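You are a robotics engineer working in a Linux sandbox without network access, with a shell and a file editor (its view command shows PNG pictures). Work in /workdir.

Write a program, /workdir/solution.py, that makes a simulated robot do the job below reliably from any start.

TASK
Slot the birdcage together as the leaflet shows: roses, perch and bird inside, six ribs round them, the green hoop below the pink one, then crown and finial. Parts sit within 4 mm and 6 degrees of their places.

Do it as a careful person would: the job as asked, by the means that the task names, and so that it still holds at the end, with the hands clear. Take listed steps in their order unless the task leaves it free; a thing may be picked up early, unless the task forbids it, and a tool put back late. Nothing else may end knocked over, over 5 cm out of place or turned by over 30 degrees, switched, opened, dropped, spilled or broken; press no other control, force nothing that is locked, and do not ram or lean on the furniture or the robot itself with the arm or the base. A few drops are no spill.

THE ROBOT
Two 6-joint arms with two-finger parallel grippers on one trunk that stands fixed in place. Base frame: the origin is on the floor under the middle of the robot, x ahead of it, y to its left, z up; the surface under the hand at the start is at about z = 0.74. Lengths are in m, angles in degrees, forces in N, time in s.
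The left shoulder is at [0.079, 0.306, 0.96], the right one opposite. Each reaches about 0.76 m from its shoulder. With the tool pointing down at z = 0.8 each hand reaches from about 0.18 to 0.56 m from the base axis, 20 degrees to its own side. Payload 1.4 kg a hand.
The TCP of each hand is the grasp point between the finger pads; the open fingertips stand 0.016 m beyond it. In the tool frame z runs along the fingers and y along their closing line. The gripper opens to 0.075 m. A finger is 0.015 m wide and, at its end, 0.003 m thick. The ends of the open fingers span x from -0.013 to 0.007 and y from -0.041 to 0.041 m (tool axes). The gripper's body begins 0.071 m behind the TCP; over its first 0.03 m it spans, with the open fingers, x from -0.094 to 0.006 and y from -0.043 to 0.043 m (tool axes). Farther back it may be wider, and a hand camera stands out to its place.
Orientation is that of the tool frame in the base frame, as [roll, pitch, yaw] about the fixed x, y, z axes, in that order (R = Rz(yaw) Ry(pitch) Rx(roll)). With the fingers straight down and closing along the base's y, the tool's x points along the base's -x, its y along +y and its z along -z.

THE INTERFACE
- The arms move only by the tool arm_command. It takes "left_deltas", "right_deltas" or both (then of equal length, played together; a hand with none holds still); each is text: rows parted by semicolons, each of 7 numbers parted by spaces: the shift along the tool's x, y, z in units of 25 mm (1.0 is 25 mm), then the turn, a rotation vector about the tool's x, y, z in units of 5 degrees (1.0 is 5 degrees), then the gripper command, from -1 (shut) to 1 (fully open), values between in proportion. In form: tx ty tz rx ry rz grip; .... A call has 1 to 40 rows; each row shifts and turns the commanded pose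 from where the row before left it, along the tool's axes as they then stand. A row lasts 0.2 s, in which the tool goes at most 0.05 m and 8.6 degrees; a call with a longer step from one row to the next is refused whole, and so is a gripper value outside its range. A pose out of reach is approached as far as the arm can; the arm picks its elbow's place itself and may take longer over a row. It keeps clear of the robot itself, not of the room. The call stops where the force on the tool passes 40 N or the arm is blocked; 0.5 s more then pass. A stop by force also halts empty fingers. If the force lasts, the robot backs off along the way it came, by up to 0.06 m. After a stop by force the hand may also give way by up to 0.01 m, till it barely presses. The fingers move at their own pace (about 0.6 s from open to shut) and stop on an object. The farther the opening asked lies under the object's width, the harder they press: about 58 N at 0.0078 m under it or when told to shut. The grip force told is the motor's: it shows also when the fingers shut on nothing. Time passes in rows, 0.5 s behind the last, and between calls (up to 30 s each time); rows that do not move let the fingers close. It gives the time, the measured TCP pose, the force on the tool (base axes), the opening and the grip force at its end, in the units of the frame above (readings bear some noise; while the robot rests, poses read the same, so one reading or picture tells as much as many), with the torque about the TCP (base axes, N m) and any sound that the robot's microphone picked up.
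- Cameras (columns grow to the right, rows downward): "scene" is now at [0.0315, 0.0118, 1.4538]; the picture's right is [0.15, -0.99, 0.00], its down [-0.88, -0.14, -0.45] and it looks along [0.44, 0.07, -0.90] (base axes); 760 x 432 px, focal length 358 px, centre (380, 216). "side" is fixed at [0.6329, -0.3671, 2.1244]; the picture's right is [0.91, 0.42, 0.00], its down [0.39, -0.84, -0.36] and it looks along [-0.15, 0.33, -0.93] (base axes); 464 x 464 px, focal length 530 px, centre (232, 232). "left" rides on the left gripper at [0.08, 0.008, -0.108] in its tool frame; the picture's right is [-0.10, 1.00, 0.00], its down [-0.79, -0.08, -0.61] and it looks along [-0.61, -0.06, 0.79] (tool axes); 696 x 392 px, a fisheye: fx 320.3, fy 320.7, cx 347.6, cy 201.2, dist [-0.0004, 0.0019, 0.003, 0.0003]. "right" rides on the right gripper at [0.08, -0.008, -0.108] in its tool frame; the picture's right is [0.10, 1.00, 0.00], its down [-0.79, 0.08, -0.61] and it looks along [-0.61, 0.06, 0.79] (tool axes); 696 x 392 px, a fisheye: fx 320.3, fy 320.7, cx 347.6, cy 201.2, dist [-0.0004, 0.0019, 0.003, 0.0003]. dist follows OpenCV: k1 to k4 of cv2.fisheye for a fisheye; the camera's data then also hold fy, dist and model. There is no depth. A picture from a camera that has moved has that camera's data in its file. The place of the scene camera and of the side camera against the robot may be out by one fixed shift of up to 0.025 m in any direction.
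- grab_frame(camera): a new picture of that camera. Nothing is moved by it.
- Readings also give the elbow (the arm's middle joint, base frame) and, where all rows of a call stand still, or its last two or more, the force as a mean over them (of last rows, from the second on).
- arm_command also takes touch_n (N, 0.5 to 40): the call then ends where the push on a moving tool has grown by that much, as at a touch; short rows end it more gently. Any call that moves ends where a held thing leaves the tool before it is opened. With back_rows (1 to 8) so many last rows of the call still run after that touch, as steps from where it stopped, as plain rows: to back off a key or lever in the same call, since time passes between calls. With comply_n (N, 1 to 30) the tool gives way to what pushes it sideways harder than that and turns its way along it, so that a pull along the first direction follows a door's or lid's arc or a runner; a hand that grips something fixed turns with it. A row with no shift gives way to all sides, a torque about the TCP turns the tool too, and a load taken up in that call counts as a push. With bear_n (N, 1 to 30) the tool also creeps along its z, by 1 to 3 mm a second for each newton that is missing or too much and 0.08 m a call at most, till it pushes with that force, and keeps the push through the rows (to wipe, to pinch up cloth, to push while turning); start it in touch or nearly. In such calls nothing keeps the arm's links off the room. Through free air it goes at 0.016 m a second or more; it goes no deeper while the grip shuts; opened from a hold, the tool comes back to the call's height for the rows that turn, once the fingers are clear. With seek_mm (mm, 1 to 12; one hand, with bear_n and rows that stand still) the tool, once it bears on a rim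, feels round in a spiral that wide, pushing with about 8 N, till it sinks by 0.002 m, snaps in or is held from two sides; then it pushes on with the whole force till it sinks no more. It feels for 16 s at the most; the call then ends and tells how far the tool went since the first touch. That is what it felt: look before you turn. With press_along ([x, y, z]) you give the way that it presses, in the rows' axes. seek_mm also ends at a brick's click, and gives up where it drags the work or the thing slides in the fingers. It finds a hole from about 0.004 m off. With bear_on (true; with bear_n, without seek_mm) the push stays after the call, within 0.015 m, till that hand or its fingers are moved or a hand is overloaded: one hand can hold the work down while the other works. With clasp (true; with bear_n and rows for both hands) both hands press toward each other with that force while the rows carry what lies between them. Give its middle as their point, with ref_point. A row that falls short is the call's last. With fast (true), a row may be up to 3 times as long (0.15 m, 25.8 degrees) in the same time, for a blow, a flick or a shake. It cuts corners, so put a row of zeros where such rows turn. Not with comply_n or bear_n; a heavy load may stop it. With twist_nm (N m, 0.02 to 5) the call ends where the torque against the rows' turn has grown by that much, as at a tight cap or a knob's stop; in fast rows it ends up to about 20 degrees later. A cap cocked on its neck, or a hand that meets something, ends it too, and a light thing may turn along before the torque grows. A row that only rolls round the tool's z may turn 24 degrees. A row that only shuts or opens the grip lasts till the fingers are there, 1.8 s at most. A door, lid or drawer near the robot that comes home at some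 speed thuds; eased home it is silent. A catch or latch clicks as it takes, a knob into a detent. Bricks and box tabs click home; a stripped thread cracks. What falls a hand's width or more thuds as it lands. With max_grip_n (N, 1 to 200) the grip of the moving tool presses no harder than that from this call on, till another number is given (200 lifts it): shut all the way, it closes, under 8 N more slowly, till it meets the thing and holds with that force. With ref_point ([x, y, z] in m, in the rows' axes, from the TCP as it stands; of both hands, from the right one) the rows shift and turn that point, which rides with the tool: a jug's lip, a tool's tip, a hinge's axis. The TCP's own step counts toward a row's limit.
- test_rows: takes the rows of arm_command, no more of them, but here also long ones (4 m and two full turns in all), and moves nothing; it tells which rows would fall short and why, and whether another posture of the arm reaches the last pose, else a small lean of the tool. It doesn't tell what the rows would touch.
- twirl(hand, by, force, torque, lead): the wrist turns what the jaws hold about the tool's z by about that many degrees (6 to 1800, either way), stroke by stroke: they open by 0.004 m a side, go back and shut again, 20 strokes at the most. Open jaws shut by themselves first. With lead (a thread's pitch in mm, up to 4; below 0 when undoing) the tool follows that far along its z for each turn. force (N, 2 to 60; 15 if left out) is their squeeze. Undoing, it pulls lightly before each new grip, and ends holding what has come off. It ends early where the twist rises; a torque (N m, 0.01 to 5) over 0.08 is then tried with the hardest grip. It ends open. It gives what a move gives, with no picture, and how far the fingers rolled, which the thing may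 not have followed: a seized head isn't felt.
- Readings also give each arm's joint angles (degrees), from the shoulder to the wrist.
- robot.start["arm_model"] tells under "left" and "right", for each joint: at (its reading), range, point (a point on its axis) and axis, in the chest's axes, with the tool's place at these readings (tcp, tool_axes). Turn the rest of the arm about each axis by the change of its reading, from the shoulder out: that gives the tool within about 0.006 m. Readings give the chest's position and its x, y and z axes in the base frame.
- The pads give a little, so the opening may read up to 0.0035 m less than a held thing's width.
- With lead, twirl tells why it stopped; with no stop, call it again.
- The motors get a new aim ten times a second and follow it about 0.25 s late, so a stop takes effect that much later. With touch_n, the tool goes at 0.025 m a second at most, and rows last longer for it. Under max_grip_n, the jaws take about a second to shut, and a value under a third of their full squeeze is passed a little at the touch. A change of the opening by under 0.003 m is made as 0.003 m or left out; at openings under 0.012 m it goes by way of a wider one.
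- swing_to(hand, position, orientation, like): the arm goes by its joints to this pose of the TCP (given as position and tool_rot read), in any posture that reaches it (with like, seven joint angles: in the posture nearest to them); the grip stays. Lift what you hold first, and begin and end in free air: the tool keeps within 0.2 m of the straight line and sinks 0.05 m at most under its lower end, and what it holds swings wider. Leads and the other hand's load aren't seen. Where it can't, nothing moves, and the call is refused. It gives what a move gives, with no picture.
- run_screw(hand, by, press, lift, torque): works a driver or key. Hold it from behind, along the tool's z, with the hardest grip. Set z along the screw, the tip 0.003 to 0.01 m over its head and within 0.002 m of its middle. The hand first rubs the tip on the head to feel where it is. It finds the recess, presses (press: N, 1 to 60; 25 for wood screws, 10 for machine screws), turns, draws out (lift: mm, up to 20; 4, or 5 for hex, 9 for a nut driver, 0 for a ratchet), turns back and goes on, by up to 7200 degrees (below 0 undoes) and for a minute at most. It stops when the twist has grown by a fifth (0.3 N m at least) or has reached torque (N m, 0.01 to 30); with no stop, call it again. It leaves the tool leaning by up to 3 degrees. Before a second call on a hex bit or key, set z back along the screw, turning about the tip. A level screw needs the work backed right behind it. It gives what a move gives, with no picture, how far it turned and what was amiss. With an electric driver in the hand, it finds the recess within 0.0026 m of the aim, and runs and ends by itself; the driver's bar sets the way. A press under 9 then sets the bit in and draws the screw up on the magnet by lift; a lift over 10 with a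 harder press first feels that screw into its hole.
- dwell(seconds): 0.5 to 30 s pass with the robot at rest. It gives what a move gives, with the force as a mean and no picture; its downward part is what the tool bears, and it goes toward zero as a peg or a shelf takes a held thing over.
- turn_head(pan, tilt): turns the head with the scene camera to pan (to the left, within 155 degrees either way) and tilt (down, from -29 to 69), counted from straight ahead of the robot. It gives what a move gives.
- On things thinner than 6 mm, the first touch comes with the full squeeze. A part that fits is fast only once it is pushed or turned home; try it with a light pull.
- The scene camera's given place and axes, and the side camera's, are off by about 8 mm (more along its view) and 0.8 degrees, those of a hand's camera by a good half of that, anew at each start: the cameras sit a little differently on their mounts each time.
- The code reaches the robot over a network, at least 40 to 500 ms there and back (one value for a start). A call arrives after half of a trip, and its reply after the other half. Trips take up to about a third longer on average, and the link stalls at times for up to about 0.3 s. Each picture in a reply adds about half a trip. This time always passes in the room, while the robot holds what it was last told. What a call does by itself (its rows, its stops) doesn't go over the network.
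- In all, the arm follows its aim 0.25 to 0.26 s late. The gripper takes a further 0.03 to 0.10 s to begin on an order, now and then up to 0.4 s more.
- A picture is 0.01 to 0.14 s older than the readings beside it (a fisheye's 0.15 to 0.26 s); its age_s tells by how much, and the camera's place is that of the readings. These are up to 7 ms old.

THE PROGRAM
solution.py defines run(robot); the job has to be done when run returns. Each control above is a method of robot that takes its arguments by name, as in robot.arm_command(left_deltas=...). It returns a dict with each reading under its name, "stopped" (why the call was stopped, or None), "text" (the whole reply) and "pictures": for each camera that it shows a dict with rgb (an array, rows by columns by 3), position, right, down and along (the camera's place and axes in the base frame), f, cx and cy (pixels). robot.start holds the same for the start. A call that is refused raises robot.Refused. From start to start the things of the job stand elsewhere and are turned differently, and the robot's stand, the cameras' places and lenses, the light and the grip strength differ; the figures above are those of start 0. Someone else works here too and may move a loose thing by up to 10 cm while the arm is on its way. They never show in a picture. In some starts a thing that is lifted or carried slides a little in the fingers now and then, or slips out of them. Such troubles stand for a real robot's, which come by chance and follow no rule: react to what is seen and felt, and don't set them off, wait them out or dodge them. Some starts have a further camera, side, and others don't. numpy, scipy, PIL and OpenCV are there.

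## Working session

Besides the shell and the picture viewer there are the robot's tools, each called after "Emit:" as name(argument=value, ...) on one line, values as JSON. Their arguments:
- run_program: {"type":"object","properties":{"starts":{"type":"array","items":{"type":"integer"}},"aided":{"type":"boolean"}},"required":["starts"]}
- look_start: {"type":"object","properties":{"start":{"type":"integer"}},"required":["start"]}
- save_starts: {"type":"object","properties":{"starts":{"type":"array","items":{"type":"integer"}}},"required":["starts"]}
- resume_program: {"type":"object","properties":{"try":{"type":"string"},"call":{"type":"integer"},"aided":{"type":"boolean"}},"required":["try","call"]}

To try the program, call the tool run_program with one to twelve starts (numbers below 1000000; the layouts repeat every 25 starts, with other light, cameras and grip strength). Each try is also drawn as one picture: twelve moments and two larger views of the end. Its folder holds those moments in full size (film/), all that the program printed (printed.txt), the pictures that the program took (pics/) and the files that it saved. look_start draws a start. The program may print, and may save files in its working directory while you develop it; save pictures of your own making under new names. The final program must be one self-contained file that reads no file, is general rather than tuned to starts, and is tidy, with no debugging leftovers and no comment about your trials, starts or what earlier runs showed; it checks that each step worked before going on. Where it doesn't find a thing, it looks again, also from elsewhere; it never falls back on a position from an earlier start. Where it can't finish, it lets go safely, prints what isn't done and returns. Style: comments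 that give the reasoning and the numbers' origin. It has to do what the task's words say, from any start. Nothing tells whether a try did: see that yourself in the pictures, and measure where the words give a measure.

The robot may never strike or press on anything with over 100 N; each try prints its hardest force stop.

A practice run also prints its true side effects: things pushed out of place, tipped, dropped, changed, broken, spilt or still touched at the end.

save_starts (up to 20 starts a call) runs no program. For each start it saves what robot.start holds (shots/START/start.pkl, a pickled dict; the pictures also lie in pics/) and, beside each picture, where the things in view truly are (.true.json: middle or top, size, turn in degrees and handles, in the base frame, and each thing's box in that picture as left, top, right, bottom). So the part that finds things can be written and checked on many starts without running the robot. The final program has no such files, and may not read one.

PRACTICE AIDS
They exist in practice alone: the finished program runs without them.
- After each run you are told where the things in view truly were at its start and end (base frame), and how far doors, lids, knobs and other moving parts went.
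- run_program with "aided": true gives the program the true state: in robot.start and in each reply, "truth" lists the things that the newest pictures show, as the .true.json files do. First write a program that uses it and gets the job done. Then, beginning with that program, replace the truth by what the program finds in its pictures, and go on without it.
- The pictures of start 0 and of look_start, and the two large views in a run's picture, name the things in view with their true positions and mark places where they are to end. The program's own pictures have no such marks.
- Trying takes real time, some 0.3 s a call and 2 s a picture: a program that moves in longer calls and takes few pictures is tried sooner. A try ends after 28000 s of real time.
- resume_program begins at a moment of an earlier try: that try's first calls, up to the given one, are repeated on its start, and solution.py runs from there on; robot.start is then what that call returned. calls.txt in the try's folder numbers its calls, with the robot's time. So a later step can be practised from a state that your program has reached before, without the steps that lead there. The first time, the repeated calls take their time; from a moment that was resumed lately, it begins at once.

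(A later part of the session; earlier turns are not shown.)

```bash
cd /workdir; cat src/l_job.py
```

```text
# ----------------------------------------------------------------------------------------------
# The job
# ----------------------------------------------------------------------------------------------

TOUCH = 10              # N; the force that the motors tell wanders by about 4
PRESENT = 0.45          # the support of an outline that is there is 0.5 to 0.9, of one that isn't under 0.3


class Part:
    """T is where it is (None if that isn't known); place is the number of the place that it fills, if any."""

    def __init__(self, kind):
        self.kind, self.solid, self.T, self.place, self.views = kind, SOLIDS[kind], None, None, []
        self.amiss = False      # it was put in, has been shut in, and no longer looks right


class Hold:
    """A part in a hand. P is its pose in the tool, rest the turn in which it lay."""

    def __init__(self, hand, part, P, grasp, width):
        self.hand, self.part, self.P, self.width = hand, part, P, width
        self.grasp_width, self.rest = grasp.width, part.T[:3, :3]
        self.worth, self.plain = 1.0, True      # how well its outline fitted last time, and whether it could be made out
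        self.troubles = 0

    def stance(self):
        return Stance(0.0, self.hand, Grasp(inverse(self.P), max(self.grasp_width, round(self.width)), 0.0), None, None, None)


# Base frame. Parked, a hand is high and to its own side; from the lookouts the cameras cover the table between them.
PARKED = {hand: pose(tool_turn(0, 10), [290, side * 380, 1010]) for hand, side in zip(HANDS, (1, -1))}
LOOKOUTS = [(260, 180, 0, -15), (260, 400, 0, -15), (330, 60, -60, 0), (420, 330, -70, 10), (400, 250, 60, 0), (250, 0, -20, -25)]


PATIENCE = 3000         # s; three times what the job takes when all goes well


class Job:
    def __init__(self, robot):
        self.rig, self.hold = Rig(robot), None
        self.parts = [Part(kind) for kind, _ in PLACES]
        self.failed = []        # tool poses from which something didn't work
        self.audit_due = False

    # -- What stands where ---------------------------------------------------------------------

    def things(self, *but):
        if self.hold:
            self.hold.part.T = self.rig.tool(self.hold.hand) @ self.hold.P
        return self.rig.fixtures() + [(p.solid, p.T) for p in self.parts if p.T is not None and p not in but]

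    def wobbly(self):
        """The parts that stand on the tips of their pegs. A touch topples them, and then they may roll off the table."""
        return [p for p in self.parts if p.kind in PEG_DEPTH and p.T is not None and p.T[2, 2] > 0.99 and p.T[2, 3] < 10]

    def room(self, *but, other_arm=None):
        halos = [(p.solid, shifted(p.T, 3 * heading(a))) for p in self.wobbly() if p not in but for a in range(0, 360, 90)]
        return Room(self.rig.board, self.things(*but) + halos, other_arm)

    def look(self, camera):
        return self.rig.look(camera, self.things())

    def filling(self, number):
        """The part that fills a place, or None."""
        return next((part for part in self.parts if number is not None and part.place == number), None)

    def target(self, number):
        """A place, set by the part that bears it where that one has play in its own seat."""
        kind, T = PLACES[number]
        bearer = self.filling(BEARER.get(kind))
        place = self.rig.floor @ T
        return pose(place[:3, :3], carry(bearer.T, (T - PLACES[bearer.place][1])[:3, 3])) if bearer else place

    def seated(self, number, T):
        kind, place = PLACES[number][0], self.target(number)
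        apart, turned = difference(kind, place, T)
        if kind not in PEGGED:
            return apart < 3.5 and turned < 5
        # A peg that is all the way down is in its hole, which holds it upright; only the bird can still face amiss.
        askew = abs(step_between(place, T)[5]) if kind == "bird" else 0
        return abs(T[2, 3] - place[2, 3]) < 2.8 and apart < 6 and turned < 12 and askew < 4.5

    def placed(self):
        return sorted((part for part in self.parts if part.place is not None), key=lambda part: part.place)

    def in_cage(self, part):
        return np.hypot(*(part.T - self.rig.floor)[:2, 3]) < SLOT_RADIUS + 10 and part.T[2, 2] > 0.9

    def follow_cage(self, views):
        """The floor lies loose, and a few newtons slide it. Moves it, with all that is in, to where close views show it."""
        rig, things = self.rig, self.things()
        views = [view for view in views if view.located and np.linalg.norm((view.T - rig.floor)[:3, 3]) < 450]
        outlines = [(view, marks_outline(FLOOR_MARKS, rig.floor, view, things)) for view in views]
        # The parts have play in their seats, so it takes a good sight of the floor itself to tell a small move.
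        least = 1.2 if sum(len(marks[0]) for _, marks in outlines) > 120 else 4.0
        for view, (solid, T) in itertools.product(views, [(FLOOR, rig.floor), *((p.solid, p.T) for p in self.placed())]):
            *shape, rough = outline(solid, T, view, view.screens + [thing for thing in things if thing[1] is not T], 6.0)
            outlines.append((view, (*shape, rough + 1.0)))
        for mm, degrees, enough in ((2.5, 1.5, LOCATED), (12, 6, PRESENT)):
            spread = spread_at(spread_of([mm, mm, 0.01], [0.01, 0.01, degrees]), -rig.floor[:3, 3])
            fit = fit_move(outlines, np.eye(4), spread, 5, 500)
            if fit.support > enough and fit.count > 100:
                move = nudged(np.eye(4), step_between(np.eye(4), fit.T) * [1, 1, 0, 0, 0, 1])
                slots = carry(rig.floor, heading(SLOT_ANGLES) * SLOT_RADIUS)
                if np.linalg.norm(carry(move, slots) - slots, axis=1).max() > least:
                    rig.floor = move @ rig.floor
                    for part in self.placed():
                        part.T = move @ part.T
                return

    # -- Getting about -------------------------------------------------------------------------

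    def go(self, hand, goal, opening=None):
        """Takes a hand to goal if there is a way past everything as it stands. Returns whether there is."""
        rig, carried = self.rig, [self.hold.part] if self.hold and self.hold.hand == hand else []
        room = self.room(*carried, other_arm=rig.balls(OTHER[hand]))
        load = (self.hold.part.solid, self.hold.P) if carried else None
        if room.clearance(hand, goal[None], opening or rig.opening(hand), load)[0] < -2:
            return False
        if opening and room.clearance(hand, goal[None], rig.opening(hand))[0] < 3 and opening < rig.opening(hand) - 3:
            rig.set_jaws(hand, opening)
        way = find_way(room, hand, rig.tool(hand), goal, rig.opening(hand), load)
        if way is None:
            return False
        # The arm cuts corners by up to half a row's length, so it slows down where there is little room.
        gaps = minimum_filter1d(room.clearance(hand, way, rig.opening(hand), load), 3)
        stopped = rig.follow(hand, way, pace=np.clip(1.8 * gaps, 14, 40), opening=opening)
        if stopped:
            raise Trouble("the %s hand was stopped on its way: %s" % (hand, stopped))
        return True

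    def park(self, hand):
        """Returns whether the hand is out of the way."""
        goal = inverse(self.rig.board) @ PARKED[hand]
        return np.abs(step_between(self.rig.tool(hand), goal)).max() < 15 or self.go(hand, goal)

    def travel(self, hand, goal, opening=None):
        """Like go, but the other hand makes way if it is empty and has to."""
        other_is_free = not self.hold or self.hold.hand == hand
        if not (self.go(hand, goal, opening) or other_is_free and self.park(OTHER[hand]) and self.go(hand, goal, opening)):
            raise Trouble("there is no clear way for the %s hand" % hand)

    def make_room(self, hand, poses):
        """Parks the other hand if it stands near any of these poses of this one."""
        room = Room(self.rig.board, [], self.rig.balls(OTHER[hand]))
        if room.arm_gaps(*arm_balls(hand, self.rig.board, np.array(poses), WIDEST)).min() < 25 and not self.park(OTHER[hand]):
            raise Trouble("the %s hand can't get out of the way" % OTHER[hand])

    def watch(self, hand, points, but=(), holder_poses=()):
        """Brings an empty hand to where it sees these points. Returns whether it got there."""
        rig, other = self.rig, OTHER[hand]
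        poses = np.array([rig.tool(other), *holder_poses])
        centres, radii = arm_balls(other, rig.board, poses, rig.opening(other) + SPARE)
        room = self.room(other_arm=(centres.reshape(-1, 3), np.tile(radii, len(poses))))
        screens = self.things(*but) + [(gripper_solid(round(rig.opening(other))), poses[min(1, len(poses) - 1)]),
                                       (BEAM, inverse(rig.board))]
        across = points.mean(0) - carry(poses[1], MOUNT[other][:3, 3]) if len(holder_poses) else None
        goals = vantages(room, hand, rig.tool(hand), points, screens, (centres[0, radii > 20], radii[radii > 20]), across)
        return any(np.abs(step_between(rig.tool(hand), goal)).max() < 12 or self.go(hand, goal) for goal in goals[:3])

    # -- Finding -------------------------------------------------------------------------------

    def lost(self, kind=None):
        return [p for p in self.parts if p.T is None and kind in (None, p.kind)]

    def loose(self, kind):
        return [p for p in self.parts if p.kind == kind and p.place is None and p.T is not None]

    def spot(self, views):
        """Looks for all lost parts in these views: first where they are laid out or belong, then anywhere."""
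        views = [view for view in views if view.located]
        self.follow_cage(views)
        open_places = [(kind, self.target(number)) for number, (kind, _) in enumerate(PLACES) if not self.filling(number)]
        for kind, T in [*(("rib", T) for T in IN_RACK), *ON_RAILS.items(), *open_places[:1]]:
            if self.lost(kind) and all(p.T is None or difference(kind, p.T, T)[0] > 15 for p in self.parts if p.kind == kind):
                fit = fit_solid(SOLIDS[kind], T, spread_of([1, 1, 0.3], [0.7, 0.7, 1]), views, self.things(), tries=300)
                if fit.count > 40 and fit.support > PRESENT:
                    self.lost(kind)[0].T = fit.T
        # Big parts come first, so that they aren't taken for small ones of their colour.
        for kind in ("green hoop", "pink hoop", "crown", "bird", "rose", "perch", "rib", "finial"):
            lost = self.lost(kind)
            for part, sighting in zip(lost, sightings(views, kind, self.things(), len(lost)) if lost else ()):
                part.views = sorted(views, key=lambda view: np.linalg.norm((view.T - sighting.T)[:3, 3]))
                part.T = at_rest(kind, sighting.T, part.views[0].T[:3, 3])

    def search(self, kind=None, earlier=()):
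        """Looks from one place after another till all parts, or one of this kind, are found. Returns whether they are."""
        def lookouts():
            for hand in 2 * HANDS:      # one may stand in the other's way at first
                self.park(hand)
            yield [self.look(camera) for camera in (*HANDS, "scene")] + list(earlier)
            for x, y, towards, tilt in LOOKOUTS:
                views = []
                for hand, side in zip(HANDS, (1, -1)):
                    with contextlib.suppress(Trouble):
                        goal = pose(tool_turn(side * towards, tilt), [x, side * y, 990])
                        self.travel(hand, inverse(self.rig.board) @ goal, WIDEST)
                        views.append(self.look(hand))
                yield views

        missing = len(self.lost(kind))
        for views in lookouts():
            self.spot(views)
            if len(self.lost(kind)) < (missing if kind else 1):
                return True
        return False

    def sight(self, part, views):
        """Finds the part anew in close pictures, near where it was thought to be. Returns whether it is there."""
        kind, solid, known = part.kind, part.solid, self.things(part)
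        middle, large = carry(part.T, solid.middle), solid.radius > 50
        earlier = [] if large else seen_by(part.views, middle)[:1]        # a second view tells the depth
        found = fit_solid(solid, part.T, about_middle(solid, part.T, [2, 2, 0.7], 2), views + earlier, known)
        if found.support < (PRESENT if large else 0.8):
            showing = seen_by(views, middle)
            tries = [sight_at(showing + more, kind, showing[0].pixels(middle), known, [part.T])
                     for more in ([earlier, []] if earlier else [[]]) if showing]
            found = next((s for s in tries if s.score > max(CONVINCING - 0.05, tries[-1].score - 0.06)), None)
        if found is None:
            part.T = None
            self.spot(views)
            return False
        part.T, part.views = at_rest(kind, found.T, views[0].T[:3, 3]), views
        return True

    # -- Holding -------------------------------------------------------------------------------

    def check_grip(self):
        if self.rig.opening(self.hold.hand) < self.hold.width / 2:
            raise Trouble("the %s has left the fingers" % self.hold.part.kind)

    def measure(self, *watchers):
        """Finds the held part's pose in the hand, from the hand's own camera and any watchers'. Returns the views."""
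        rig, hold, part = self.rig, self.hold, self.hold.part
        self.check_grip()
        own, *others = taken = [self.look(hand) for hand in (hold.hand, *watchers)]
        others, screens = [view for view in others if view.located], taken[-1].screens
        if others and not own.located:
            # The hand's own camera has no mat in view, so the part, as the watcher sees it, tells where the hand is.
            spread = rig.doubt(hold.hand, part.T[:3, 3]) + spread_of(1.5, 1)
            seen = fit_solid(part.solid, part.T, spread, others, self.things(part))
            if seen.support > PRESENT:
                noise = spread_at(seen.covariance, seen.T[:3, :3] @ inverse(hold.P)[:3, 3]) + spread_of(1, 0.7)
                rig.correct(hold.hand, own, seen.T @ inverse(hold.P), noise)
                screens = own.screens
            else:
                others = []
        for view in taken:
            view.screens = screens
        self.fit_held(own.tool, [own, *others])
        return taken

    def fit_held(self, tool, views):
        """Between flat pads a part can slide along them and pivot about their closing line, but hardly do more."""
        hold, part, known = self.hold, self.hold.part, self.things(self.hold.part)

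        def fit(pivot, mm, degrees):
            T = tool @ nudged(hold.P, np.r_[0, 0, 0, 0, pivot, 0], Z * 7)
            spread = spread_at(spread_of(mm, degrees, tool[:3, :3]), T[:3, 3] - carry(tool, Z * 7))
            return fit_solid(part.solid, T, spread, views, known)

        def worth(f):
            return (f.support + f.weakest) / 2      # a view along the pads can't see a pivot, and mustn't outvote one that does
< truncated lines 264-414 >
...ce[:3, 3] + Z * height + aside - R @ hold.P[:3, 3])

        def give_up(why):
            rig.withdraw(hand, Z * (max(FREE[kind] - height, 0) + 2 * rig.force(hand)))     # the arm gives 2 mm a newton
            raise Trouble("the %s %s" % (kind, why))

        pushes = corrections = presses = centrings = 0
        for _ in range(20):
            views = self.measure(*watchers)
            self.follow_cage(views)
            if bearer:
                fit = self.refit(bearer, views, [1, 1, 0.3], 1)
                bearer.T = fit.T if fit.support > PRESENT else bearer.T
            place = self.target(number) @ twin
            height, off = part.T[2, 3] - place[2, 3], (carry(part.T, tip) - place[:3, 3]) * [1, 1, 0]
            lean, aside = difference(kind, place, part.T)[1], heading(140.0 * pushes) * 1.2 * (pushes >= 2)
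            is_in = height < entry - 3 and np.linalg.norm(off) < (6 if height < 2.5 else 4)
            if not hold.plain:
                give_up("can't be made out in the fingers")
            elif is_in and height < (2.5 if presses else 1.3):
                # The ribs have play in their slots, so what rests on them is drawn to the middle before it is let go.
                drift = (part.T - rig.floor)[:3, 3] * [1, 1, 0]
                if kind in ("rose", "perch", "bird", "rib") or centrings == 2 or np.linalg.norm(drift) < 1.4:
                    break
                centrings += 1
                rig.shift(hand, -1.2 * drift, pace=2, pressing=True)
            elif pushes + presses >= 6 or lean > 15:
                give_up("doesn't go into its place")
            elif rig.force(hand) > 2 * TOUCH or corrections >= 2 and height > entry + 6:
                give_up("meets something over its place")
            elif is_in:
                presses += 1
                rig.move(hand, tool_for(-2.5), pace=3, touch_n=2 * TOUCH, pressing=True)
            elif height < entry + 0.5:
                # It may be in touch, and would drag the cage along if it went sideways now.
                rig.withdraw(hand, Z * (entry + 3 - height))
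            elif not self.has_room(np.array([tool_for(0), tool_for(entry + 2.5)])):
                give_up("has turned too far in the fingers")
            elif height < entry + 5.5 and lean < 4 and np.linalg.norm(off - aside) < 1.0 + 0.3 * corrections:
                pushes, corrections = pushes + 1, 0
                self.push(height)
            else:
                corrections += 1
                goal = tool_for(entry + 2.5, aside)
                if rig.move(hand, goal, pace=5 if height < entry + 20 else 10, touch_n=1.5 * TOUCH) is None:
                    rig.settle(hand, goal, 0.6, carry(hold.P, tip), 2)
        else:
            give_up("doesn't come to stand over its place")
        self.let_go(stance)
        views = [self.look(camera) for camera in (hand, *watchers)]
        if difference(kind, place, self.target(number))[1] < 5:
            self.verify(part, number, views)
        else:
            part.T = self.refit(part, views, 2, 2).T        # the bird was put in facing elsewhere, to be turned next

    def has_room(self, tools):
        hand = self.hold.hand
        return (joints_for(hand, self.rig.board @ tools)[1].min() > 0
                and self.room(self.hold.part).clearance(hand, tools, self.hold.width + 4).min() > -1)

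    def refit(self, part, views, mm, degrees):
        return fit_solid(part.solid, part.T, spread_of(mm, degrees), [view for view in views if view.located], self.things(part))

    def verify(self, part, number, views):
        fit = self.refit(part, views, 2, 2)
        if fit.support < 0.3:
            part.T = None
            raise Trouble("the %s is not to be seen in its place" % part.kind)
        part.T = fit.T
        if not self.seated(number, part.T):
            raise Trouble("the %s sits %.0f mm and %.0f degrees off its place"
                          % (part.kind, *difference(part.kind, self.target(number), part.T)))
        part.place = number
        self.audit_due |= number in (4, len(PLACES) - 1)      # before the ribs shut the inside in, and at the end

    def audit(self):
        """Looks over all that is in. What has been knocked out counts as loose again, unless it can't be got at."""
        placed, self.audit_due = self.placed(), False
        if placed:
            points = np.vstack([carry(part.T, part.solid.skin(5.0)[::8]) for part in placed])
            views = [self.look(hand) for hand in HANDS if self.watch(hand, points, placed)]
            self.follow_cage(views)
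            for part in placed:
                fit = self.refit(part, views, 1.5, [2, 2, 8 if part.kind == "bird" else 2])
                if fit.count > 60:
                    part.amiss = fit.support < 0.3 or not self.seated(part.place, fit.T)
                    part.T = fit.T if fit.support > PRESENT else part.T
                    if part.amiss and not self.filling(SHUT_IN_BY.get(part.kind)):
                        print("The %s is out of its place again." % part.kind)
                        part.T, part.place, part.amiss = part.T if fit.support > 0.3 else None, None, False

    # -- Deciding what to do next --------------------------------------------------------------

    def grudge(self, stance):
        return 2 * sum(near_any(np.array(self.failed).reshape(-1, 4, 4), stance.tool, 20, 20))

    def picks(self, part):
        """The stances for picking a part up. Those that failed before, and those blinded by the beam, come later."""
        room, middle, beam = self.room(part), carry(part.T, part.solid.middle), [(BEAM, inverse(self.rig.board))]

        def cost(stance):
            blind = not in_sight(carry(stand_off(stance), MOUNT[stance.hand][:3, 3]), middle[None], beam, ((), ()))[0]
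            return stance.cost + 2 * blind + self.grudge(stance)

        # Where room is short, a narrow margin has to do, or a hold 2 mm higher up.
        found = next(filter(None, (either_hand(room, part.kind, shifted(part.T, Z * up), PICK_LIFT, GRASPS[part.kind], margin)
                                   for up, margin in ((0, 0.7), (0, 0.3), (2, 0.3), (2, 0.0)))), [])
        return sorted((s._replace(cost=cost(s)) for s in found), key=lambda s: s.cost)

    def placings(self, number, room, grasps, margins=(1.0, 0.4), any_way=False):
        """The stances for filling a place. A firm hold counts most here, and a camera below the fingers sees a peg best.

        With any_way the bird may go in facing elsewhere: once it stands, it can be taken better and turned."""
        kind, place = PLACES[number][0], self.target(number)
        turns = twins("rose" if any_way and kind == "bird" else kind)

        def cost(stance):
            turned = difference(kind, place, stance.tool @ inverse(stance.grasp.G))[1] if any_way else 0
            return (stance.cost + 0.4 * stance.grasp.cost ** 2 + max(stance.tool[2, 0] + 0.6, 0) + self.grudge(stance)
                    + (turned > 5) * (4.5 + turned / 90))

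        found = next(filter(None, (either_hand(room, kind, place, FREE[kind], grasps, margin, turns) for margin in margins)), [])
        eyes = moved(np.reshape([s.tool @ MOUNT[s.hand] for s in found], (-1, 4, 4)), Z * ENTRY[kind])
        return sorted((s._replace(cost=cost(s) + blind) for s, blind in zip(found, blindness(eyes, place[:3, 3]))),
                      key=lambda s: s.cost)

    def in_the_way(self, part):
        """A wobbly part that this one would touch as it is lifted, or None."""
        swept = cKDTree(np.vstack([carry(part.T, part.solid.skin()) + Z * up for up in range(0, PICK_LIFT, 5)]))
        return next((other for other in self.wobbly() if part not in self.wobbly()
                     and swept.query(carry(other.T, other.solid.skin()))[0].min() < 5), None)

    def plan_pick(self, number):
        """Which loose part to take for a place, and from which stance."""
        kind = PLACES[number][0]
        loose = sorted(self.loose(kind), key=lambda p: np.hypot(*p.T[:2, 3]))
        for other in filter(None, map(self.in_the_way, loose)):
            for stance in self.picks(other)[:1]:
                return other, stance
        placings = self.placings(number, self.room(*filter(self.in_cage, loose)), GRASPS[kind])
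        # A rib that isn't in the rack may be in the way, so it comes first. The rack's near end is kept for the ribs
        # that the right hand can take straight to their slots; those that change hands come from its far end.
        choice = [p for p in loose if not in_box(p.T[:3, 3], RACK)] or loose[::max(len(loose) - 1, 1)]
        choice = [(part, picks) for part in choice for picks in [self.picks(part)] if picks]
        if not choice:
            raise Trouble("neither hand can get at the %s" % kind)
        plans = [(*direct, part) for part, picks in choice for direct in [direct_pick(picks, placings)] if direct]
        if min((plan[0] for plan in plans), default=99) > 9:
            (part, picks), room = choice[-1], self.room(choice[-1][0])
            if kind == "bird":
                grasps = [s.grasp for s in best_of_each(picks).values()][:60]
                ways = [direct_pick(picks, self.placings(number, room, grasps, any_way=True))]
            else:
                ways = [find_relay(room, kind, picks, placings, [part.T[:3, :3]])] if kind in ROUND else []
            ways += [find_meeting(room, kind, picks, placings, self.failed)] if kind not in ("rose", "finial") else []
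            plans += [(way[0] + 2, way[1], part) for way in ways if way] + [(99, picks[0], part)]
        _, stance, part = min(plans, key=lambda plan: plan[0])
        return part, stance

    @contextlib.contextmanager
    def remembering(self, tool):
        """Trouble in here counts against this pose of the tool in later plans."""
        try:
            yield
        except Trouble:
            self.failed.append(tool)
            raise

    def fetch(self, number):
        for part in self.loose(PLACES[number][0]):
            if self.seated(number, part.T):
                # It has dropped into its place by itself.
                skin = carry(part.T, part.solid.skin(5.0))
                return self.verify(part, number, [self.look(hand) for hand in HANDS if self.watch(hand, skin, [part])])
        part, stance = self.plan_pick(number)
        with self.remembering(stance.tool):
            self.pick(part, stance)

    def pass_on(self, number):
        """Takes the held part one step on: into its place if this hold serves there, else towards a hold that does."""
        hold, kind = self.hold, self.hold.part.kind
        if hold.troubles:
            self.measure()
        if hold.troubles >= 4:
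            return self.put_down()
        room, held, ready, relay, meeting = self.room(hold.part), hold.stance(), [], None, None
        if kind == PLACES[number][0]:
            ready = [s for s in self.placings(number, room, [held.grasp], [0.4], any_way=True) if s.hand == hold.hand]
        else:
            number = [kind for kind, _ in PLACES].index(kind)       # it was only in the way, and is set aside
        if not ready or ready[0].cost > 6.5:
            placings = self.placings(number, room, GRASPS[kind])
            relay = find_relay(room, kind, [held], placings, [hold.rest], 0.4) if kind in ROUND else None
            meeting = None if relay else find_meeting(room, kind, [held], placings, self.failed)
            if not (ready or relay or meeting):
                meeting = find_meeting(room, kind, [held], go_betweens(kind, held, placings), self.failed)
        if relay:
            self.set_down(relay.stance)
        elif meeting and not (ready and ready[0].cost < meeting.cost):
            with self.remembering(meeting.giver_tool):
                self.hand_over(meeting)
        elif ready:
            with self.remembering(ready[0].tool):
                self.insert(number, ready[0])
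        else:
            self.put_down()

    def put_down(self):
        hold = self.hold
        stance = find_put_down(self.room(hold.part), hold.hand, hold.part.kind, hold.P, min(hold.width + SPARE, WIDEST))
        if stance is None:
            raise Trouble("there is nowhere to put the %s down" % hold.part.kind)
        self.set_down(stance)

    def regain(self):
        """After trouble: finds out whether the part is still in the hand."""
        self.audit_due = True
        if self.hold:
            self.hold.troubles += 1
            try:
                self.check_grip()
            except Trouble:
                hand, self.hold.part.T, self.hold = self.hold.hand, None, None
                self.rig.set_jaws(hand, 20)

    def assemble(self):
        """Works at the first empty place, one step at a time, till all are filled or one can't be."""
        steps, vain_searches = collections.Counter(), collections.Counter()
        while self.rig.reply["clock"] < PATIENCE:
            number = next((n for n in range(len(PLACES)) if not self.filling(n)), None)
            kind = None if number is None else PLACES[number][0]
            steps[number] += 1
            try:
                if steps[number] > 30:
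                    return
                elif self.hold:
                    self.pass_on(number)
                elif kind and self.lost(kind) and vain_searches[kind] < (1 if self.loose(kind) else 3):
                    vain_searches[kind] += not self.search(kind)
                elif self.audit_due:
                    self.audit()
                elif self.loose(kind):
                    self.fetch(number)
                else:
                    return
            except (Trouble, self.rig.robot.Refused, np.linalg.LinAlgError) as trouble:
                print("Trying again, as", trouble)
                self.regain()

    def finish(self):
        """Leaves both hands empty and clear of the work."""
        with contextlib.suppress(Trouble):
            if self.hold:
                self.put_down()
        if self.hold:
            # There is no planned spot for it, so it is lowered till it touches and left there.
            hand = self.hold.hand
            self.rig.shift(hand, -Z * self.hold.part.T[2, 3], pace=5, touch_n=TOUCH / 2, pressing=True)
            with contextlib.suppress(Trouble):
                self.let_go(Stance(0, hand, None, None, min(self.hold.width + SPARE, WIDEST), -self.rig.tool(hand)[:3, 2]))
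        for hand in 2 * HANDS:
            with contextlib.suppress(Trouble):
                self.park(hand)


def run(robot):
    job = Job(robot)
    with contextlib.suppress(Trouble):
        job.search(earlier=job.rig.first_views)
    job.assemble()
    job.finish()
    missing = [kind for number, (kind, _) in enumerate(PLACES) if not job.filling(number) or job.filling(number).amiss]
    print("Not in place: " + ", ".join(missing) if missing else "The birdcage is together.")
```

```bash
cd /workdir; sed -n 255,420p src/l_job.py
```

```text
        hold, part, known = self.hold, self.hold.part, self.things(self.hold.part)

        def fit(pivot, mm, degrees):
            T = tool @ nudged(hold.P, np.r_[0, 0, 0, 0, pivot, 0], Z * 7)
            spread = spread_at(spread_of(mm, degrees, tool[:3, :3]), T[:3, 3] - carry(tool, Z * 7))
            return fit_solid(part.solid, T, spread, views, known)

        def worth(f):
            return (f.support + f.weakest) / 2      # a view along the pads can't see a pivot, and mustn't outvote one that does

        def merit(f):
            return worth(f) - 0.07 - 0.004 * min(difference(part.kind, f.T, tool @ hold.P)[1], 25)

        loose = 0.5 if part.solid.radius > 50 else 1.0
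        best = fit(0, [1.2, 0.7, 1.2], np.array([2, 3, 2]) * loose)
        if worth(best) < np.clip(hold.worth - 0.08, 0.55, 0.7):
            wider = [fit(pivot, [4, 1, 4], np.array([5, 9, 5]) * loose) for pivot in (0, -20 * loose, 20 * loose)]
            if max(f.support for f in [best, *wider]) < PRESENT:
                wider += [fit(pivot, [5, 1, 5], [6, 9, 6]) for pivot in (-90, -65, -40, -20, 20, 40, 65, 90)]
            best = max(wider, key=merit) if max(map(merit, wider)) > worth(best) else best
        if best.support > 0.3 and best.count > 30:
            hold.P, hold.worth = inverse(tool) @ best.T, worth(best)
        part.T, hold.plain = tool @ hold.P, best.support > 0.3 or best.count < 60

    def check_sight(self):
        if not self.hold.plain:
            raise Trouble("it can't be made out how the %s lies in the fingers" % self.hold.part.kind)

    def close_on(self, part, stance):
        """From the stand-off, goes in along the fingers and shuts them. Returns the new hold."""
        rig, hand, tool = self.rig, stance.hand, stance.tool
        rig.settle(hand, stand_off(stance), 2.0)
        if rig.move(hand, tool, pace=5, touch_n=TOUCH) and np.linalg.norm(step_between(rig.tool(hand), tool)[:3]) > 3:
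            rig.shift(hand, 25 * stance.away)
            raise Trouble("the %s hand met something on its way in to the %s" % (hand, part.kind))
        rig.settle(hand, tool, 1.5, tries=2)
        # Jaws that shut fast or hard on a small round thing can shoot it across the room; under 8 N they shut slowly.
        for force in [200] if part.solid.radius > 50 else [7, 25 if part.kind == "bird" else 200]:
            rig.set_jaws(hand, 0, force)
            width = rig.opening(hand)
            if not 0.65 * stance.grasp.width - 0.9 < width < stance.grasp.width + 6:        # the pads give a little
                rig.set_jaws(hand, stance.opening)
                rig.shift(hand, STAND_OFF * stance.away)
                raise Trouble("the fingers shut to %.0f mm on the %s" % (width, part.kind))
        # Shutting draws the part and the hand together along the closing line.
        P = inverse(rig.tool(hand)) @ part.T
        off = (P @ inverse(inverse(tool) @ part.T))[1, 3]
        return Hold(hand, part, shifted(P, -Y * off), stance.grasp, width)

    def pick(self, part, stance):
        """Returns without the part if it turns out to lie otherwise than was planned for."""
        rig, hand, planned = self.rig, stance.hand, part.T
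        self.make_room(hand, [stance.tool, stand_off(stance)])
        self.travel(hand, stand_off(stance), stance.opening)
        views, skin = [self.look(hand)], carry(planned, part.solid.skin(5.0))
        if unhidden(views[0], skin, views[0].screens).mean() < (0.15 if part.solid.radius > 50 else 0.6):
            views[:0] = [self.look(OTHER[hand])] if self.watch(OTHER[hand], skin, [part], [rig.tool(hand), stance.tool]) else []
        if not self.sight(part, views):
            raise Trouble("the %s is no longer where it was" % part.kind)
        apart, turned = difference(part.kind, planned, part.T)
        if apart > 7 or turned > 12:
            return
        # The hand follows the part's shift and its turn about the vertical; a fitted lean is too unsure to follow.
        twin = min(twins(part.kind), key=lambda t: np.linalg.norm(step_between(planned, part.T @ t)[3:]))
        part.T, pads = part.T @ twin, carry(stance.tool, Z * 7)
        step = np.r_[carry(part.T @ inverse(planned), pads) - pads, 0, 0, step_between(planned, part.T)[5]]
        tool = nudged(stance.tool, step, pads)
        tools = moved([tool] * 4, np.outer(range(4), Z))
        gaps = self.room(part).clearance(hand, tools, stance.opening)
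        if gaps.max() < 0.5:
            raise Trouble("the fingers have no room at the %s" % part.kind)
        tool = tools[np.argmax(gaps > min(2.0, gaps.max() - 0.3))]
        self.hold, part.place, part.views = self.close_on(part, stance._replace(tool=tool)), None, []
        if rig.shift(hand, Z * max(PICK_LIFT, FREE[part.kind] if self.in_cage(part) else 0), pace=8):
            raise Trouble("the %s could not be lifted" % part.kind)
        self.measure()

    def let_go(self, stance):
        hand, self.hold.part.T = self.hold.hand, self.rig.tool(self.hold.hand) @ self.hold.P
        self.rig.set_jaws(hand, stance.opening)
        self.hold = None
        if self.rig.shift(hand, STAND_OFF * stance.away, pace=10):
            raise Trouble("the %s hand was stopped as it backed off" % hand)

    def hand_over(self, meeting):
        rig, hold, taker = self.rig, self.hold, meeting.taker
        part, grasp_pose = hold.part, inverse(meeting.giver_tool @ hold.P) @ taker.tool
        self.make_room(hold.hand, [meeting.giver_tool])
        self.travel(hold.hand, meeting.giver_tool)
        self.travel(taker.hand, stand_off(taker), taker.opening)
        planned = hold.P
        view = self.measure(taker.hand)[1]
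        self.check_sight()
        if np.linalg.norm(carry(hold.P @ grasp_pose, Z * 7) - carry(planned @ grasp_pose, Z * 7)) > 6:
            return
        # What counts is where the part is as the taker sees it, whatever is amiss with either arm's place.
        fit = fit_solid(part.solid, part.T, about_middle(part.solid, part.T, 2.5, 1), [view], self.things(part))
        part.T = fit.T if fit.support > PRESENT else part.T
        new_hold = self.close_on(part, taker._replace(tool=part.T @ grasp_pose))
        new_hold.rest = hold.rest
        rig.set_jaws(hold.hand, min(hold.width + SPARE, WIDEST))
        self.hold = new_hold
        if rig.shift(hold.hand, -STAND_OFF * rig.tool(hold.hand)[:3, 2], pace=10):
            raise Trouble("the %s hand was stopped as it backed off" % hold.hand)
        self.measure(hold.hand)
        self.park(hold.hand)

    def set_down(self, stance):
        hand, part = stance.hand, self.hold.part
        self.make_room(hand, [stance.tool, stand_off(stance)])
        self.travel(hand, shifted(stance.tool, Z * 15))
        self.measure()
        self.rig.shift(hand, -Z * (carry(part.T, part.solid.all_corners)[:, 2].min() + 0.5), pace=3, touch_n=TOUCH, pressing=True)
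        self.let_go(stance)
        self.sight(part, [self.look(hand)])

    # -- Putting in ----------------------------------------------------------------------------

    def push(self, height):
        """Lowers the held part from this height over its place, step by step; if it sticks, lifts it back.

        The arm strays by a millimetre as it sets off, and a peg sticks on a rim from that far off. So the hand goes
        6 mm in, which is 3 N on a peg that has stuck, and stirs. Whenever it stays too high it stirs once more, wider
        and further back, since a stuck peg skates the way that the fingers point."""
        rig, hand, kind = self.rig, self.hold.hand, self.hold.part.kind
        top, back = rig.reading(hand)[2, 3], -2 * rig.tool(hand)[:3, 2] * [1, 1, 0]
        circle, first = heading(np.arange(0, 361, 45)), height - ENTRY[kind] + 6

        def sunk():
            return top - rig.reading(hand)[2, 3]

        # A hoop that catches on a rib tilts in the fingers unfelt, so it is looked at before it goes far.
        last = height + 2.5 if kind in PEGGED else min(height + 2.5, first + 7)
        depths = np.linspace(first, last, int((last - first) / 8) + 2)
        for step, depth in zip(np.diff(depths, prepend=0), depths):
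            stir = [*(2.5 * circle - Z * step), -Z * step] if depth == first else []
            rig.shift(hand, -Z * step, *stir, pace=2.5, pressing=True)
            if sunk() < min(depth, height) - 3:
                rig.shift(hand, *(back + (4.5 if depth == first else 2.5) * circle), 0 * Z, pace=2.5, pressing=True)
                if sunk() < min(depth, height) - 3.5:
                    return rig.withdraw(hand, Z * sunk())

    def insert(self, number, stance):
        """Lowers the held part into its place, measuring before and after each push, and lets go once it is home."""
        rig, hold, hand = self.rig, self.hold, stance.hand
        part, kind, place = hold.part, hold.part.kind, stance.tool @ inverse(stance.grasp.G)
        entry, bearer, twin = ENTRY[kind], self.filling(BEARER.get(kind)), inverse(self.target(number)) @ place
        tip = -Z * entry * (kind in PEGGED)
        poses = [shifted(stance.tool, Z * (entry + 2)), stance.tool, stand_off(stance), shifted(stance.tool, Z * FREE[kind])]
        self.make_room(hand, poses)
        self.travel(hand, poses[-1])
        near_tip = part.solid.skin(5.0)[part.solid.skin(5.0)[:, 2] < 12]
        watched = self.watch(OTHER[hand], carry(shifted(place, Z * (entry + 2)), near_tip), [part], poses)
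        watchers = [OTHER[hand]] * watched

        def tool_for(height, aside=np.zeros(3)):
            R = (place @ inverse(hold.P))[:3, :3]
            if kind in ROUND:
                R = swing((rig.tool(hand) @ hold.P)[:3, 2], Z) @ rig.tool(hand)[:3, :3]
            return pose(R, place[:3, 3] + Z * height + aside - R @ hold.P[:3, 3])

        def give_up(why):
            rig.withdraw(hand, Z * (max(FREE[kind] - height, 0) + 2 * rig.force(hand)))     # the arm gives 2 mm a newton
            raise Trouble("the %s %s" % (kind, why))

        pushes = corrections = presses = centrings = 0
```

```bash
cd /workdir; cat src/h_rig.py; cat dev.py; cat build.py
```

```text
# ----------------------------------------------------------------------------------------------
# The robot, seen from the board: true poses go in and come out, rows and readings stay in here.
# ----------------------------------------------------------------------------------------------

class Trouble(Exception):
    """A step did not work out; the caller looks again and tries anew."""


class Rig:
    def __init__(self, robot):
        self.robot, self.reply = robot, robot.start
        first = {name: View(robot.start["pictures"][name]) for name in ("scene", *HANDS)}
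        self.white = dict.fromkeys(first, np.float32([180, 180, 180]))
        self.mount, self.finger_views = dict(MOUNT), {hand: [] for hand in HANDS}
        self.board, places = find_board(first.values()), []         # in the base frame
        self.floor = np.eye(4)                                      # the cage's floor, in the board's frame
        for name, view in first.items():
            self._balance(name, view)
            view.T = inverse(self.board) @ view.told
            fit = locate_camera(view, spread_of(20, 2.5), self.fixtures(), self.floor)
            if fit.support > 0.62:
                places.append(step_between(self.board, view.told @ inverse(fit.T)) * [1, 1, 0, 0, 0, 1])
        self.board = nudged(self.board, np.median(places or [np.zeros(6)], 0))
        self.error = {hand: ArmError(hand, self.reading(hand)) for hand in HANDS}
        self.aim = {hand: self.reading(hand) for hand in HANDS}     # where the rows are thought to have sent the tool
        self.asked = dict.fromkeys(HANDS, WIDEST)                   # the opening that the rows ask for
        self.first_views = [self._from_hand(hand, first[hand], self.fixtures()) for hand in HANDS]
        self.first_views.append(self._from_head(first["scene"], self.fixtures()))

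    def fixtures(self):
        return [(WOODWORK, np.eye(4)), (FLOOR, self.floor)]

    def reading(self, hand):
        R = Rotation.from_euler("xyz", self.reply[hand + "_tool_rot"], degrees=True).as_matrix()
        return pose(R, np.array(self.reply[hand + "_position"]) * 1000)

    def opening(self, hand):
        return self.reply[hand + "_grip_width"] * 1000

    def force(self, hand):
        return np.linalg.norm(self.reply[hand + "_wrist_force"])

    def tool(self, hand):
        return inverse(self.board) @ self.error[hand].true_pose(self.reading(hand))[0]

    def balls(self, hand):
        centres, radii = arm_balls(hand, self.board, self.tool(hand)[None], self.opening(hand))
        return centres[0], radii

    def look(self, camera, things):
        """A new picture, located against the board. things are what may hide the board's marks."""
        view = View(self.robot.grab_frame(camera=camera)["pictures"][camera])
        return self._from_hand(camera, view, things) if camera in HANDS else self._from_head(view, things)

    def _balance(self, camera, view):
        white = white_of(view)
        self.white[camera] = self.white[camera] if white is None else white
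        view.balanced = view.rgb / self.white[camera]

    def _mark_arms(self, view, hands):
        view.screens = [(gripper_solid(round(self.opening(hand))), self.tool(hand)) for hand in HANDS]
        view.screens.append((BEAM, inverse(self.board)))
        centres, radii = map(np.concatenate, zip(*map(self.balls, hands)))
        view.arms = centres[radii > 20], radii[radii > 20] + 5

    def _from_head(self, view, things):
        self._balance("scene", view)
        self._mark_arms(view, HANDS)
        view.T = inverse(self.board) @ view.told
        fit = locate_camera(view, spread_of(20, 2.5), things, self.floor)
        view.T, view.located = fit.T, fit.support > LOCATED
        return view

    def _expect(self, hand, view):
        self._mark_arms(view, [OTHER[hand]])
        view.tool = self.tool(hand)
        view.T = view.tool @ self.mount[hand]

    def doubt(self, hand, point):
        """The covariance of the tool's pose, for steps about a point."""
        covariance = spread_turned(self.error[hand].true_pose(self.reading(hand))[1], self.board[:3, :3].T)
        return spread_at(covariance, point - self.tool(hand)[:3, 3])

    def _from_hand(self, hand, view, things):
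        """Finds where a hand's picture was taken from, and learns the arm's error from that."""
        self._balance(hand, view)
        view.opening = self.opening(hand)
        if len(self.finger_views[hand]) < 4 and self.asked[hand] > 30:
            self.finger_views[hand].append(view)
            self.mount[hand] = find_mount(hand, self.finger_views[hand])[0]
        self._expect(hand, view)
        # The second try is for a cage that has been nudged, the third for the whole board.
        for leeway, floor in ((spread_of(2, 0.3), self.floor), (spread_of(2, 0.3), None), (spread_of(12, 1.5), self.floor)):
            fit = locate_camera(view, 2 * self.doubt(hand, view.T[:3, 3]) + leeway, things, floor)
            view.located = fit.support > LOCATED and fit.count > 80
            if view.located:
                found = fit.T @ inverse(self.mount[hand])
                noise = spread_at(0.3 * fit.covariance, (found - fit.T)[:3, 3]) + spread_of(0.1, 0.03)
                # What the arm's own error can't account for is put down to the board, which lies loose on the table.
                surprise, doubt = step_between(found, view.tool), self.doubt(hand, view.tool[:3, 3]) + noise
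                if np.linalg.norm(surprise[:2]) > 3 + 3 * np.sqrt(np.trace(doubt[:2, :2])):
                    self.board = self.board @ nudged(np.eye(4), surprise * [1, 1, 0, 0, 0, 1], found[:3, 3])
                self.correct(hand, view, found, noise)
                break
        return view

    def correct(self, hand, view, found, noise):
        """Takes in where the tool was found to be, and sets the picture that it has just taken right by that."""
        self.error[hand].learn(self.reading(hand), self.board @ found, spread_turned(noise, self.board[:3, :3]))
        self._expect(hand, view)

    def send(self, hand, aims, pace=40.0, opening=None, pressing=False, **options):
        """Plays rows through these poses, which are readings, at pace mm a row (one for all, or one each); then sets
        the jaws to opening. Returns why the robot stopped, or None."""
        def size(A, B, mm):
            change = step_between(A, B)
            return max(np.linalg.norm(change[:3]) / mm, np.linalg.norm(change[3:]) / min(8.0, mm / 3))

        stops = [self.aim[hand]]
        for aim, after, mm in zip(aims, [*aims[1:], None], np.broadcast_to(pace, len(aims))):
            if after is None or size(stops[-1], after, mm) > 1:
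                change, count = step_between(stops[-1], aim), int(size(stops[-1], aim, mm)) + 1
                stops += [nudged(stops[-1], change * k / count) for k in range(1, count + 1)]
        rows = [(B, inverse(A) @ B, self.asked[hand]) for A, B in zip(stops, stops[1:])]
        if opening is not None and (opening != self.asked[hand] or not rows):
            rows.append((stops[-1], np.eye(4), opening))
        for first in range(0, len(rows), 40):
            part = rows[first:first + 40]
            text = "; ".join("%.4f " * 6 % (*S[:3, 3] / 25, *turn_of(S[:3, :3]) / 5) + "%.3f" % (2 * jaws / WIDEST - 1)
                             for _, S, jaws in part)
            self.reply = self.robot.arm_command(**{hand + "_deltas": text}, **options)
            stopped, read, error = self.reply["stopped"], self.reading(hand), self.error[hand]
            if stopped:
                self.aim[hand] = read
                error.moved_to(read)
                return stopped
            for aim, _, _ in part[:-1]:
                if abs(joints_for(hand, aim)[0][0] - error.last_joints[0]) > 0.5:
                    error.moved_to(aim)
            error.moved_to(read)
            self.aim[hand], _, self.asked[hand] = part[-1]
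            if not pressing:
                # A free tool comes to rest a millimetre off its aim, now here, now there; a larger miss means
                # that the aim wasn't where it was thought to be.
                miss = step_between(self.aim[hand], read)
                self.aim[hand] = nudged(self.aim[hand], miss * (1.0 if np.abs(miss).max() > 3 else 0.6))
        return None

    def follow(self, hand, way, **options):
        return self.send(hand, [self.error[hand].reading_for(self.board @ T) for T in way], **options)

    def move(self, hand, goal, pace=12.0, **options):
        return self.follow(hand, straight(self.tool(hand), goal), pace=pace, **options)

    def shift(self, hand, *offsets, pace=12.0, **options):
        """Straight moves to these offsets from the present aim, so that nothing else is asked of the joints."""
        return self.send(hand, [shifted(self.aim[hand], self.board[:3, :3] @ by) for by in offsets], pace=pace, **options)

    def withdraw(self, hand, by):
        """A move from where the tool is rather than from its aim, so that it leaves off pressing and drags nothing."""
        return self.send(hand, [shifted(self.reading(hand), self.board[:3, :3] @ by)], pace=5)

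    def settle(self, hand, goal, within, point=np.zeros(3), tries=3):
        """Sends the tool to goal again till a point that rides with it is within so many mm, height counting half."""
        for _ in range(tries):
            if np.linalg.norm((carry(goal, point) - carry(self.tool(hand), point)) * [1, 1, 0.5]) < within:
                return
            if self.move(hand, goal):
                raise Trouble("the %s hand was stopped" % hand)

    def set_jaws(self, hand, opening, force=200):
        return self.send(hand, [], opening=opening, pressing=True, max_grip_n=force)
"""Development harness: loads src, records every call."""
import glob,pickle,time,sys,os,traceback
os.environ['OMP_NUM_THREADS']='1'; os.environ['OPENBLAS_NUM_THREADS']='1'
for _f in sorted(glob.glob('/workdir/src/*.py')): exec(compile(open(_f).read(),_f,'exec'))
cv2.setNumThreads(1)
np.set_printoptions(precision=1,suppress=True,linewidth=200)
_log=open('log.txt','a'); _t0=time.time()
def log(*a):
    print('%5.0f'%(time.time()-_t0),*[('%.2f'%x if isinstance(x,(float,np.floating)) else x) for x in a],file=_log,flush=True)
_print=print
def print(*a,**k):
    _print(*a,**k)
    if 'file' not in k: log('PRINT',*a)
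class Recorder:
    def __init__(s,robot): s._r=robot; s.start=robot.start; s.Refused=robot.Refused; s.calls=0; s.shots=0; s.last=robot.start; s.truth=robot.start.get('truth'); s.f=open('calls.pkl','ab')
    def __getattr__(s,name):
        def call(**k):
            r=getattr(s._r,name)(**k); s.calls+=1
            if r.get('truth'): s.truth=r['truth']
            pickle.dump((name,k,{a:b for a,b in r.items() if a not in('pictures','text')}),s.f); s.f.flush()
            if name=='grab_frame':
                s.shots+=1; s.pic=r['pictures'][k['camera']]
            elif name!='test_rows':
                s.last=r; h='left' if 'left_deltas' in k else 'right'
                o={a:b for a,b in k.items() if not a.endswith('deltas')}
                snd=[l for l in r['text'].split('\n') if 'sound' in l.lower() or 'heard' in l.lower()]
                log('     #%d'%s.calls,name[:3],h[0],k.get(h+'_deltas','').count(';')+1,o or '','F',np.array(r[h+'_wrist_force']).round(0),'w %.1f/%.0fN'%(r[h+'_grip_width']*1000,r[h+'_grip_force']),r['stopped'] or '',*snd)
            return r
        return call
JOB=None
def th(T): z=T[:3,2]; return '%d/%d/r%d'%(round(angle_between(z,-Z)),round(np.degrees(np.arctan2(z[1],z[0]))),round(T[2,0]*10))
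def gs(s): return '%s w%s @%s %s open %s c%.1f'%(s.hand[0],s.grasp and s.grasp.width,s.grasp and carry(s.grasp.G,Z*7).round().astype(int).tolist(),th(s.tool) if s.tool is not None else '',s.opening,s.cost)
def ps(T): return 'None' if T is None else '%s tilt %.1f yaw %.1f'%(T[:3,3],angle_between(T[:3,2],Z),np.degrees(np.arctan2(T[1,0],T[0,0]))) + (' axis %.0f'%np.degrees(np.arctan2(T[1,2],T[0,2])) if T[2,2]<.95 else '')
_look=Rig.look
def look(self,cam,things=()):
    before=self.tool(cam) if cam in HANDS else None; b0=self.board; v=_look(self,cam,things); r=self.robot; v.n=r.shots
    pic=dict(r.pic); pic['rgb']=np.asarray(pic['rgb'],np.uint8)
    pickle.dump(dict(pic=pic,cam=cam,read={k:x for k,x in r.last.items() if k not in('pictures','text')},T=v.T,tool=getattr(v,'tool',None),located=v.located,white=self.white[cam],opening=getattr(v,'opening',0),board=self.board,floor=self.floor,truth=r.truth,call=r.calls,
        screens=[(round(self.opening(h)),self.tool(h)) for h in HANDS],arms=v.arms,parts=[(p.kind,p.T,p.place) for p in JOB.parts],hold=JOB.hold and (JOB.hold.hand,JOB.parts.index(JOB.hold.part),JOB.hold.P)),open('shot%03d.pkl'%r.shots,'wb'))
    log('     #%d'%r.calls,'shot',r.shots,cam[0],'NOT LOCATED' if not v.located else '' if before is None else step_between(before,v.tool),'' if b0 is self.board else 'BOARD MOVED %s'%step_between(b0,self.board)); return v
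Rig.look=look
def wrap(name,before=None,after=None):
    f=getattr(Job,name)
    def g(self,*a,**k):
        if before: log('  '+name,before(self,*a,**k))
        r=f(self,*a,**k)
        if after: log('   ='+name,after(self,r,*a,**k))
        return r
    setattr(Job,name,g)
def save(J,tag):
    g=J.rig; h=J.hold
    d=dict(calls=g.robot.calls,shots=g.robot.shots,rig={k:v for k,v in vars(g).items() if k not in('robot','first_views','finger_views','error','reply')},reply={k:v for k,v in g.reply.items() if k!='pictures'},
      error={k:vars(e) for k,e in g.error.items()},parts=[{k:v for k,v in vars(p).items() if k not in('solid','views')} for p in J.parts],hold=h and dict(vars(h),part=J.parts.index(h.part)),
      job={k:v for k,v in vars(J).items() if k not in('rig','hold','parts')})
    pickle.dump(d,open('state%04d.pkl'%g.robot.calls,'wb')); return '%s [state %d] t=%.0f'%(tag,g.robot.calls,g.reply['clock'])
def restore(path,robot):
    global JOB
    d=pickle.load(open(path,'rb')); J=JOB=Job.__new__(Job); g=J.rig=Rig.__new__(Rig); vars(g).update(d['rig']); g.robot=robot; g.reply=robot.last=d['reply']; g.first_views=[]; g.finger_views={h:[None]*4 for h in HANDS}
    robot.calls,robot.shots=d['calls'],d['shots']; g.error={}; vars(J).update(d['job'])
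    for k,e in d['error'].items(): g.error[k]=ArmError.__new__(ArmError); vars(g.error[k]).update(e)
    J.parts=[Part(p['kind']) for p in d['parts']]
    for p,q in zip(J.parts,d['parts']): vars(p).update(q)
    J.hold=None
    if d['hold']: J.hold=Hold.__new__(Hold); vars(J.hold).update(d['hold']); J.hold.part=J.parts[d['hold']['part']]
    return J
_init=Job.__init__
def init(self,robot):
    global JOB
    JOB=self; _init(self,robot); log('board',ps(self.rig.board))
Job.__init__=init
_n=[None]
def mark(J,n):
    if n!=_n[0]: _n[0]=n; log('FILL',n,PLACES[n][0],'t=%.0f'%J.rig.reply['clock'])
    return save(J,'')
wrap('fetch',mark); wrap('pass_on',mark); wrap('audit',lambda J:save(J,''))
_refit=Job.refit
def refit(J,p,*a):
    f=_refit(J,p,*a); log('   =refit',p.kind,'sup %.2f n %d'%(f.support,f.count),'off',(f.T-PLACES[p.place][1])[:3,3] if p.place is not None else '',np.round(difference(p.kind,PLACES[p.place][1],f.T)[1],1) if p.place is not None else ps(f.T)); return f
Job.refit=refit
wrap('pick',lambda J,p,s:'%s at %s: %s'%(p.kind,ps(p.T),gs(s)))
wrap('sight',None,lambda J,r,p,v:'%s %s'%(r,ps(p.T)))
wrap('hand_over',lambda J,m:'giver %s %s taker %s c%.1f'%(th(m.giver_tool),m.giver_tool[:3,3].round(),gs(m.taker),m.cost))
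wrap('set_down',lambda J,s:gs(s)); wrap('put_down',lambda J:'')
wrap('insert',lambda J,n,s:gs(s))
wrap('search',lambda J,kind=None,earlier=():kind,lambda J,r,*a,**k:'lost %s'%[p.kind for p in J.lost()])
wrap('watch',None,lambda J,r,h,*a:'%s %s %s'%(r,th(J.rig.tool(h)),J.rig.tool(h)[:3,3].round()))
_measure=Job.measure
def measure(J,*w):
    P=J.hold.P; r=_measure(J,*w); h=J.hold; kind=h.part.kind; T=h.part.T
    n=next((k for k in range(len(PLACES)) if not J.filling(k)),0); tip=carry(T,-Z*ENTRY[kind]*(kind in PEG_DEPTH or kind=='rib'))-J.target(n)[:3,3]
    log('   =measure sup %.2f dP %s'%(h.worth,step_between(P,h.P)),'tip %s h %.1f lean %s'%(tip[:2],T[2,3]-J.target(n)[2,3],(turn_of(swing(Z,T[:3,2]))[:2] if kind in ROUND else min((step_between(J.target(n)@t,T)[3:] for t in twins(kind)),key=np.linalg.norm))) if np.hypot(*tip[:2])<25 else ps(T))
    return r
Job.measure=measure
_fc=Job.follow_cage
def follow_cage(J,v):
    f=J.rig.floor; _fc(J,v)
    if J.rig.floor is not f: log('   CAGE MOVED',ps(J.rig.floor))
Job.follow_cage=follow_cage
wrap('push',lambda J,h:h)
wrap('verify',None,lambda J,r,p,n,v:'%s off %s'%(p.kind,np.round(difference(p.kind,J.target(n),p.T),1)))
"""build.py [dev]: solution.py = the src files in order; with dev, the recorder is appended."""
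import glob,sys
text=''.join(open(f).read().rstrip('\n')+'\n\n\n' for f in sorted(glob.glob('/workdir/src/*.py'))).rstrip('\n')+'\n'
if 'dev' in sys.argv:
    dev=open('/workdir/dev.py').read(); dev=dev[dev.index('cv2.setNumThreads'):]
    text='import os\nos.environ["OMP_NUM_THREADS"]="1"; os.environ["OPENBLAS_NUM_THREADS"]="1"\n'+text+'\n\nimport pickle,time,sys,traceback\n'+dev+'\n'+open('/workdir/exp.py').read()+'''
_inner=run
def run(robot):
    try: _inner(Recorder(robot))
    except Exception:
        log(traceback.format_exc()); raise
'''
open('/workdir/solution.py','w').write(text); compile(text,'solution.py','exec'); print(text.count('\n'),'lines')
```

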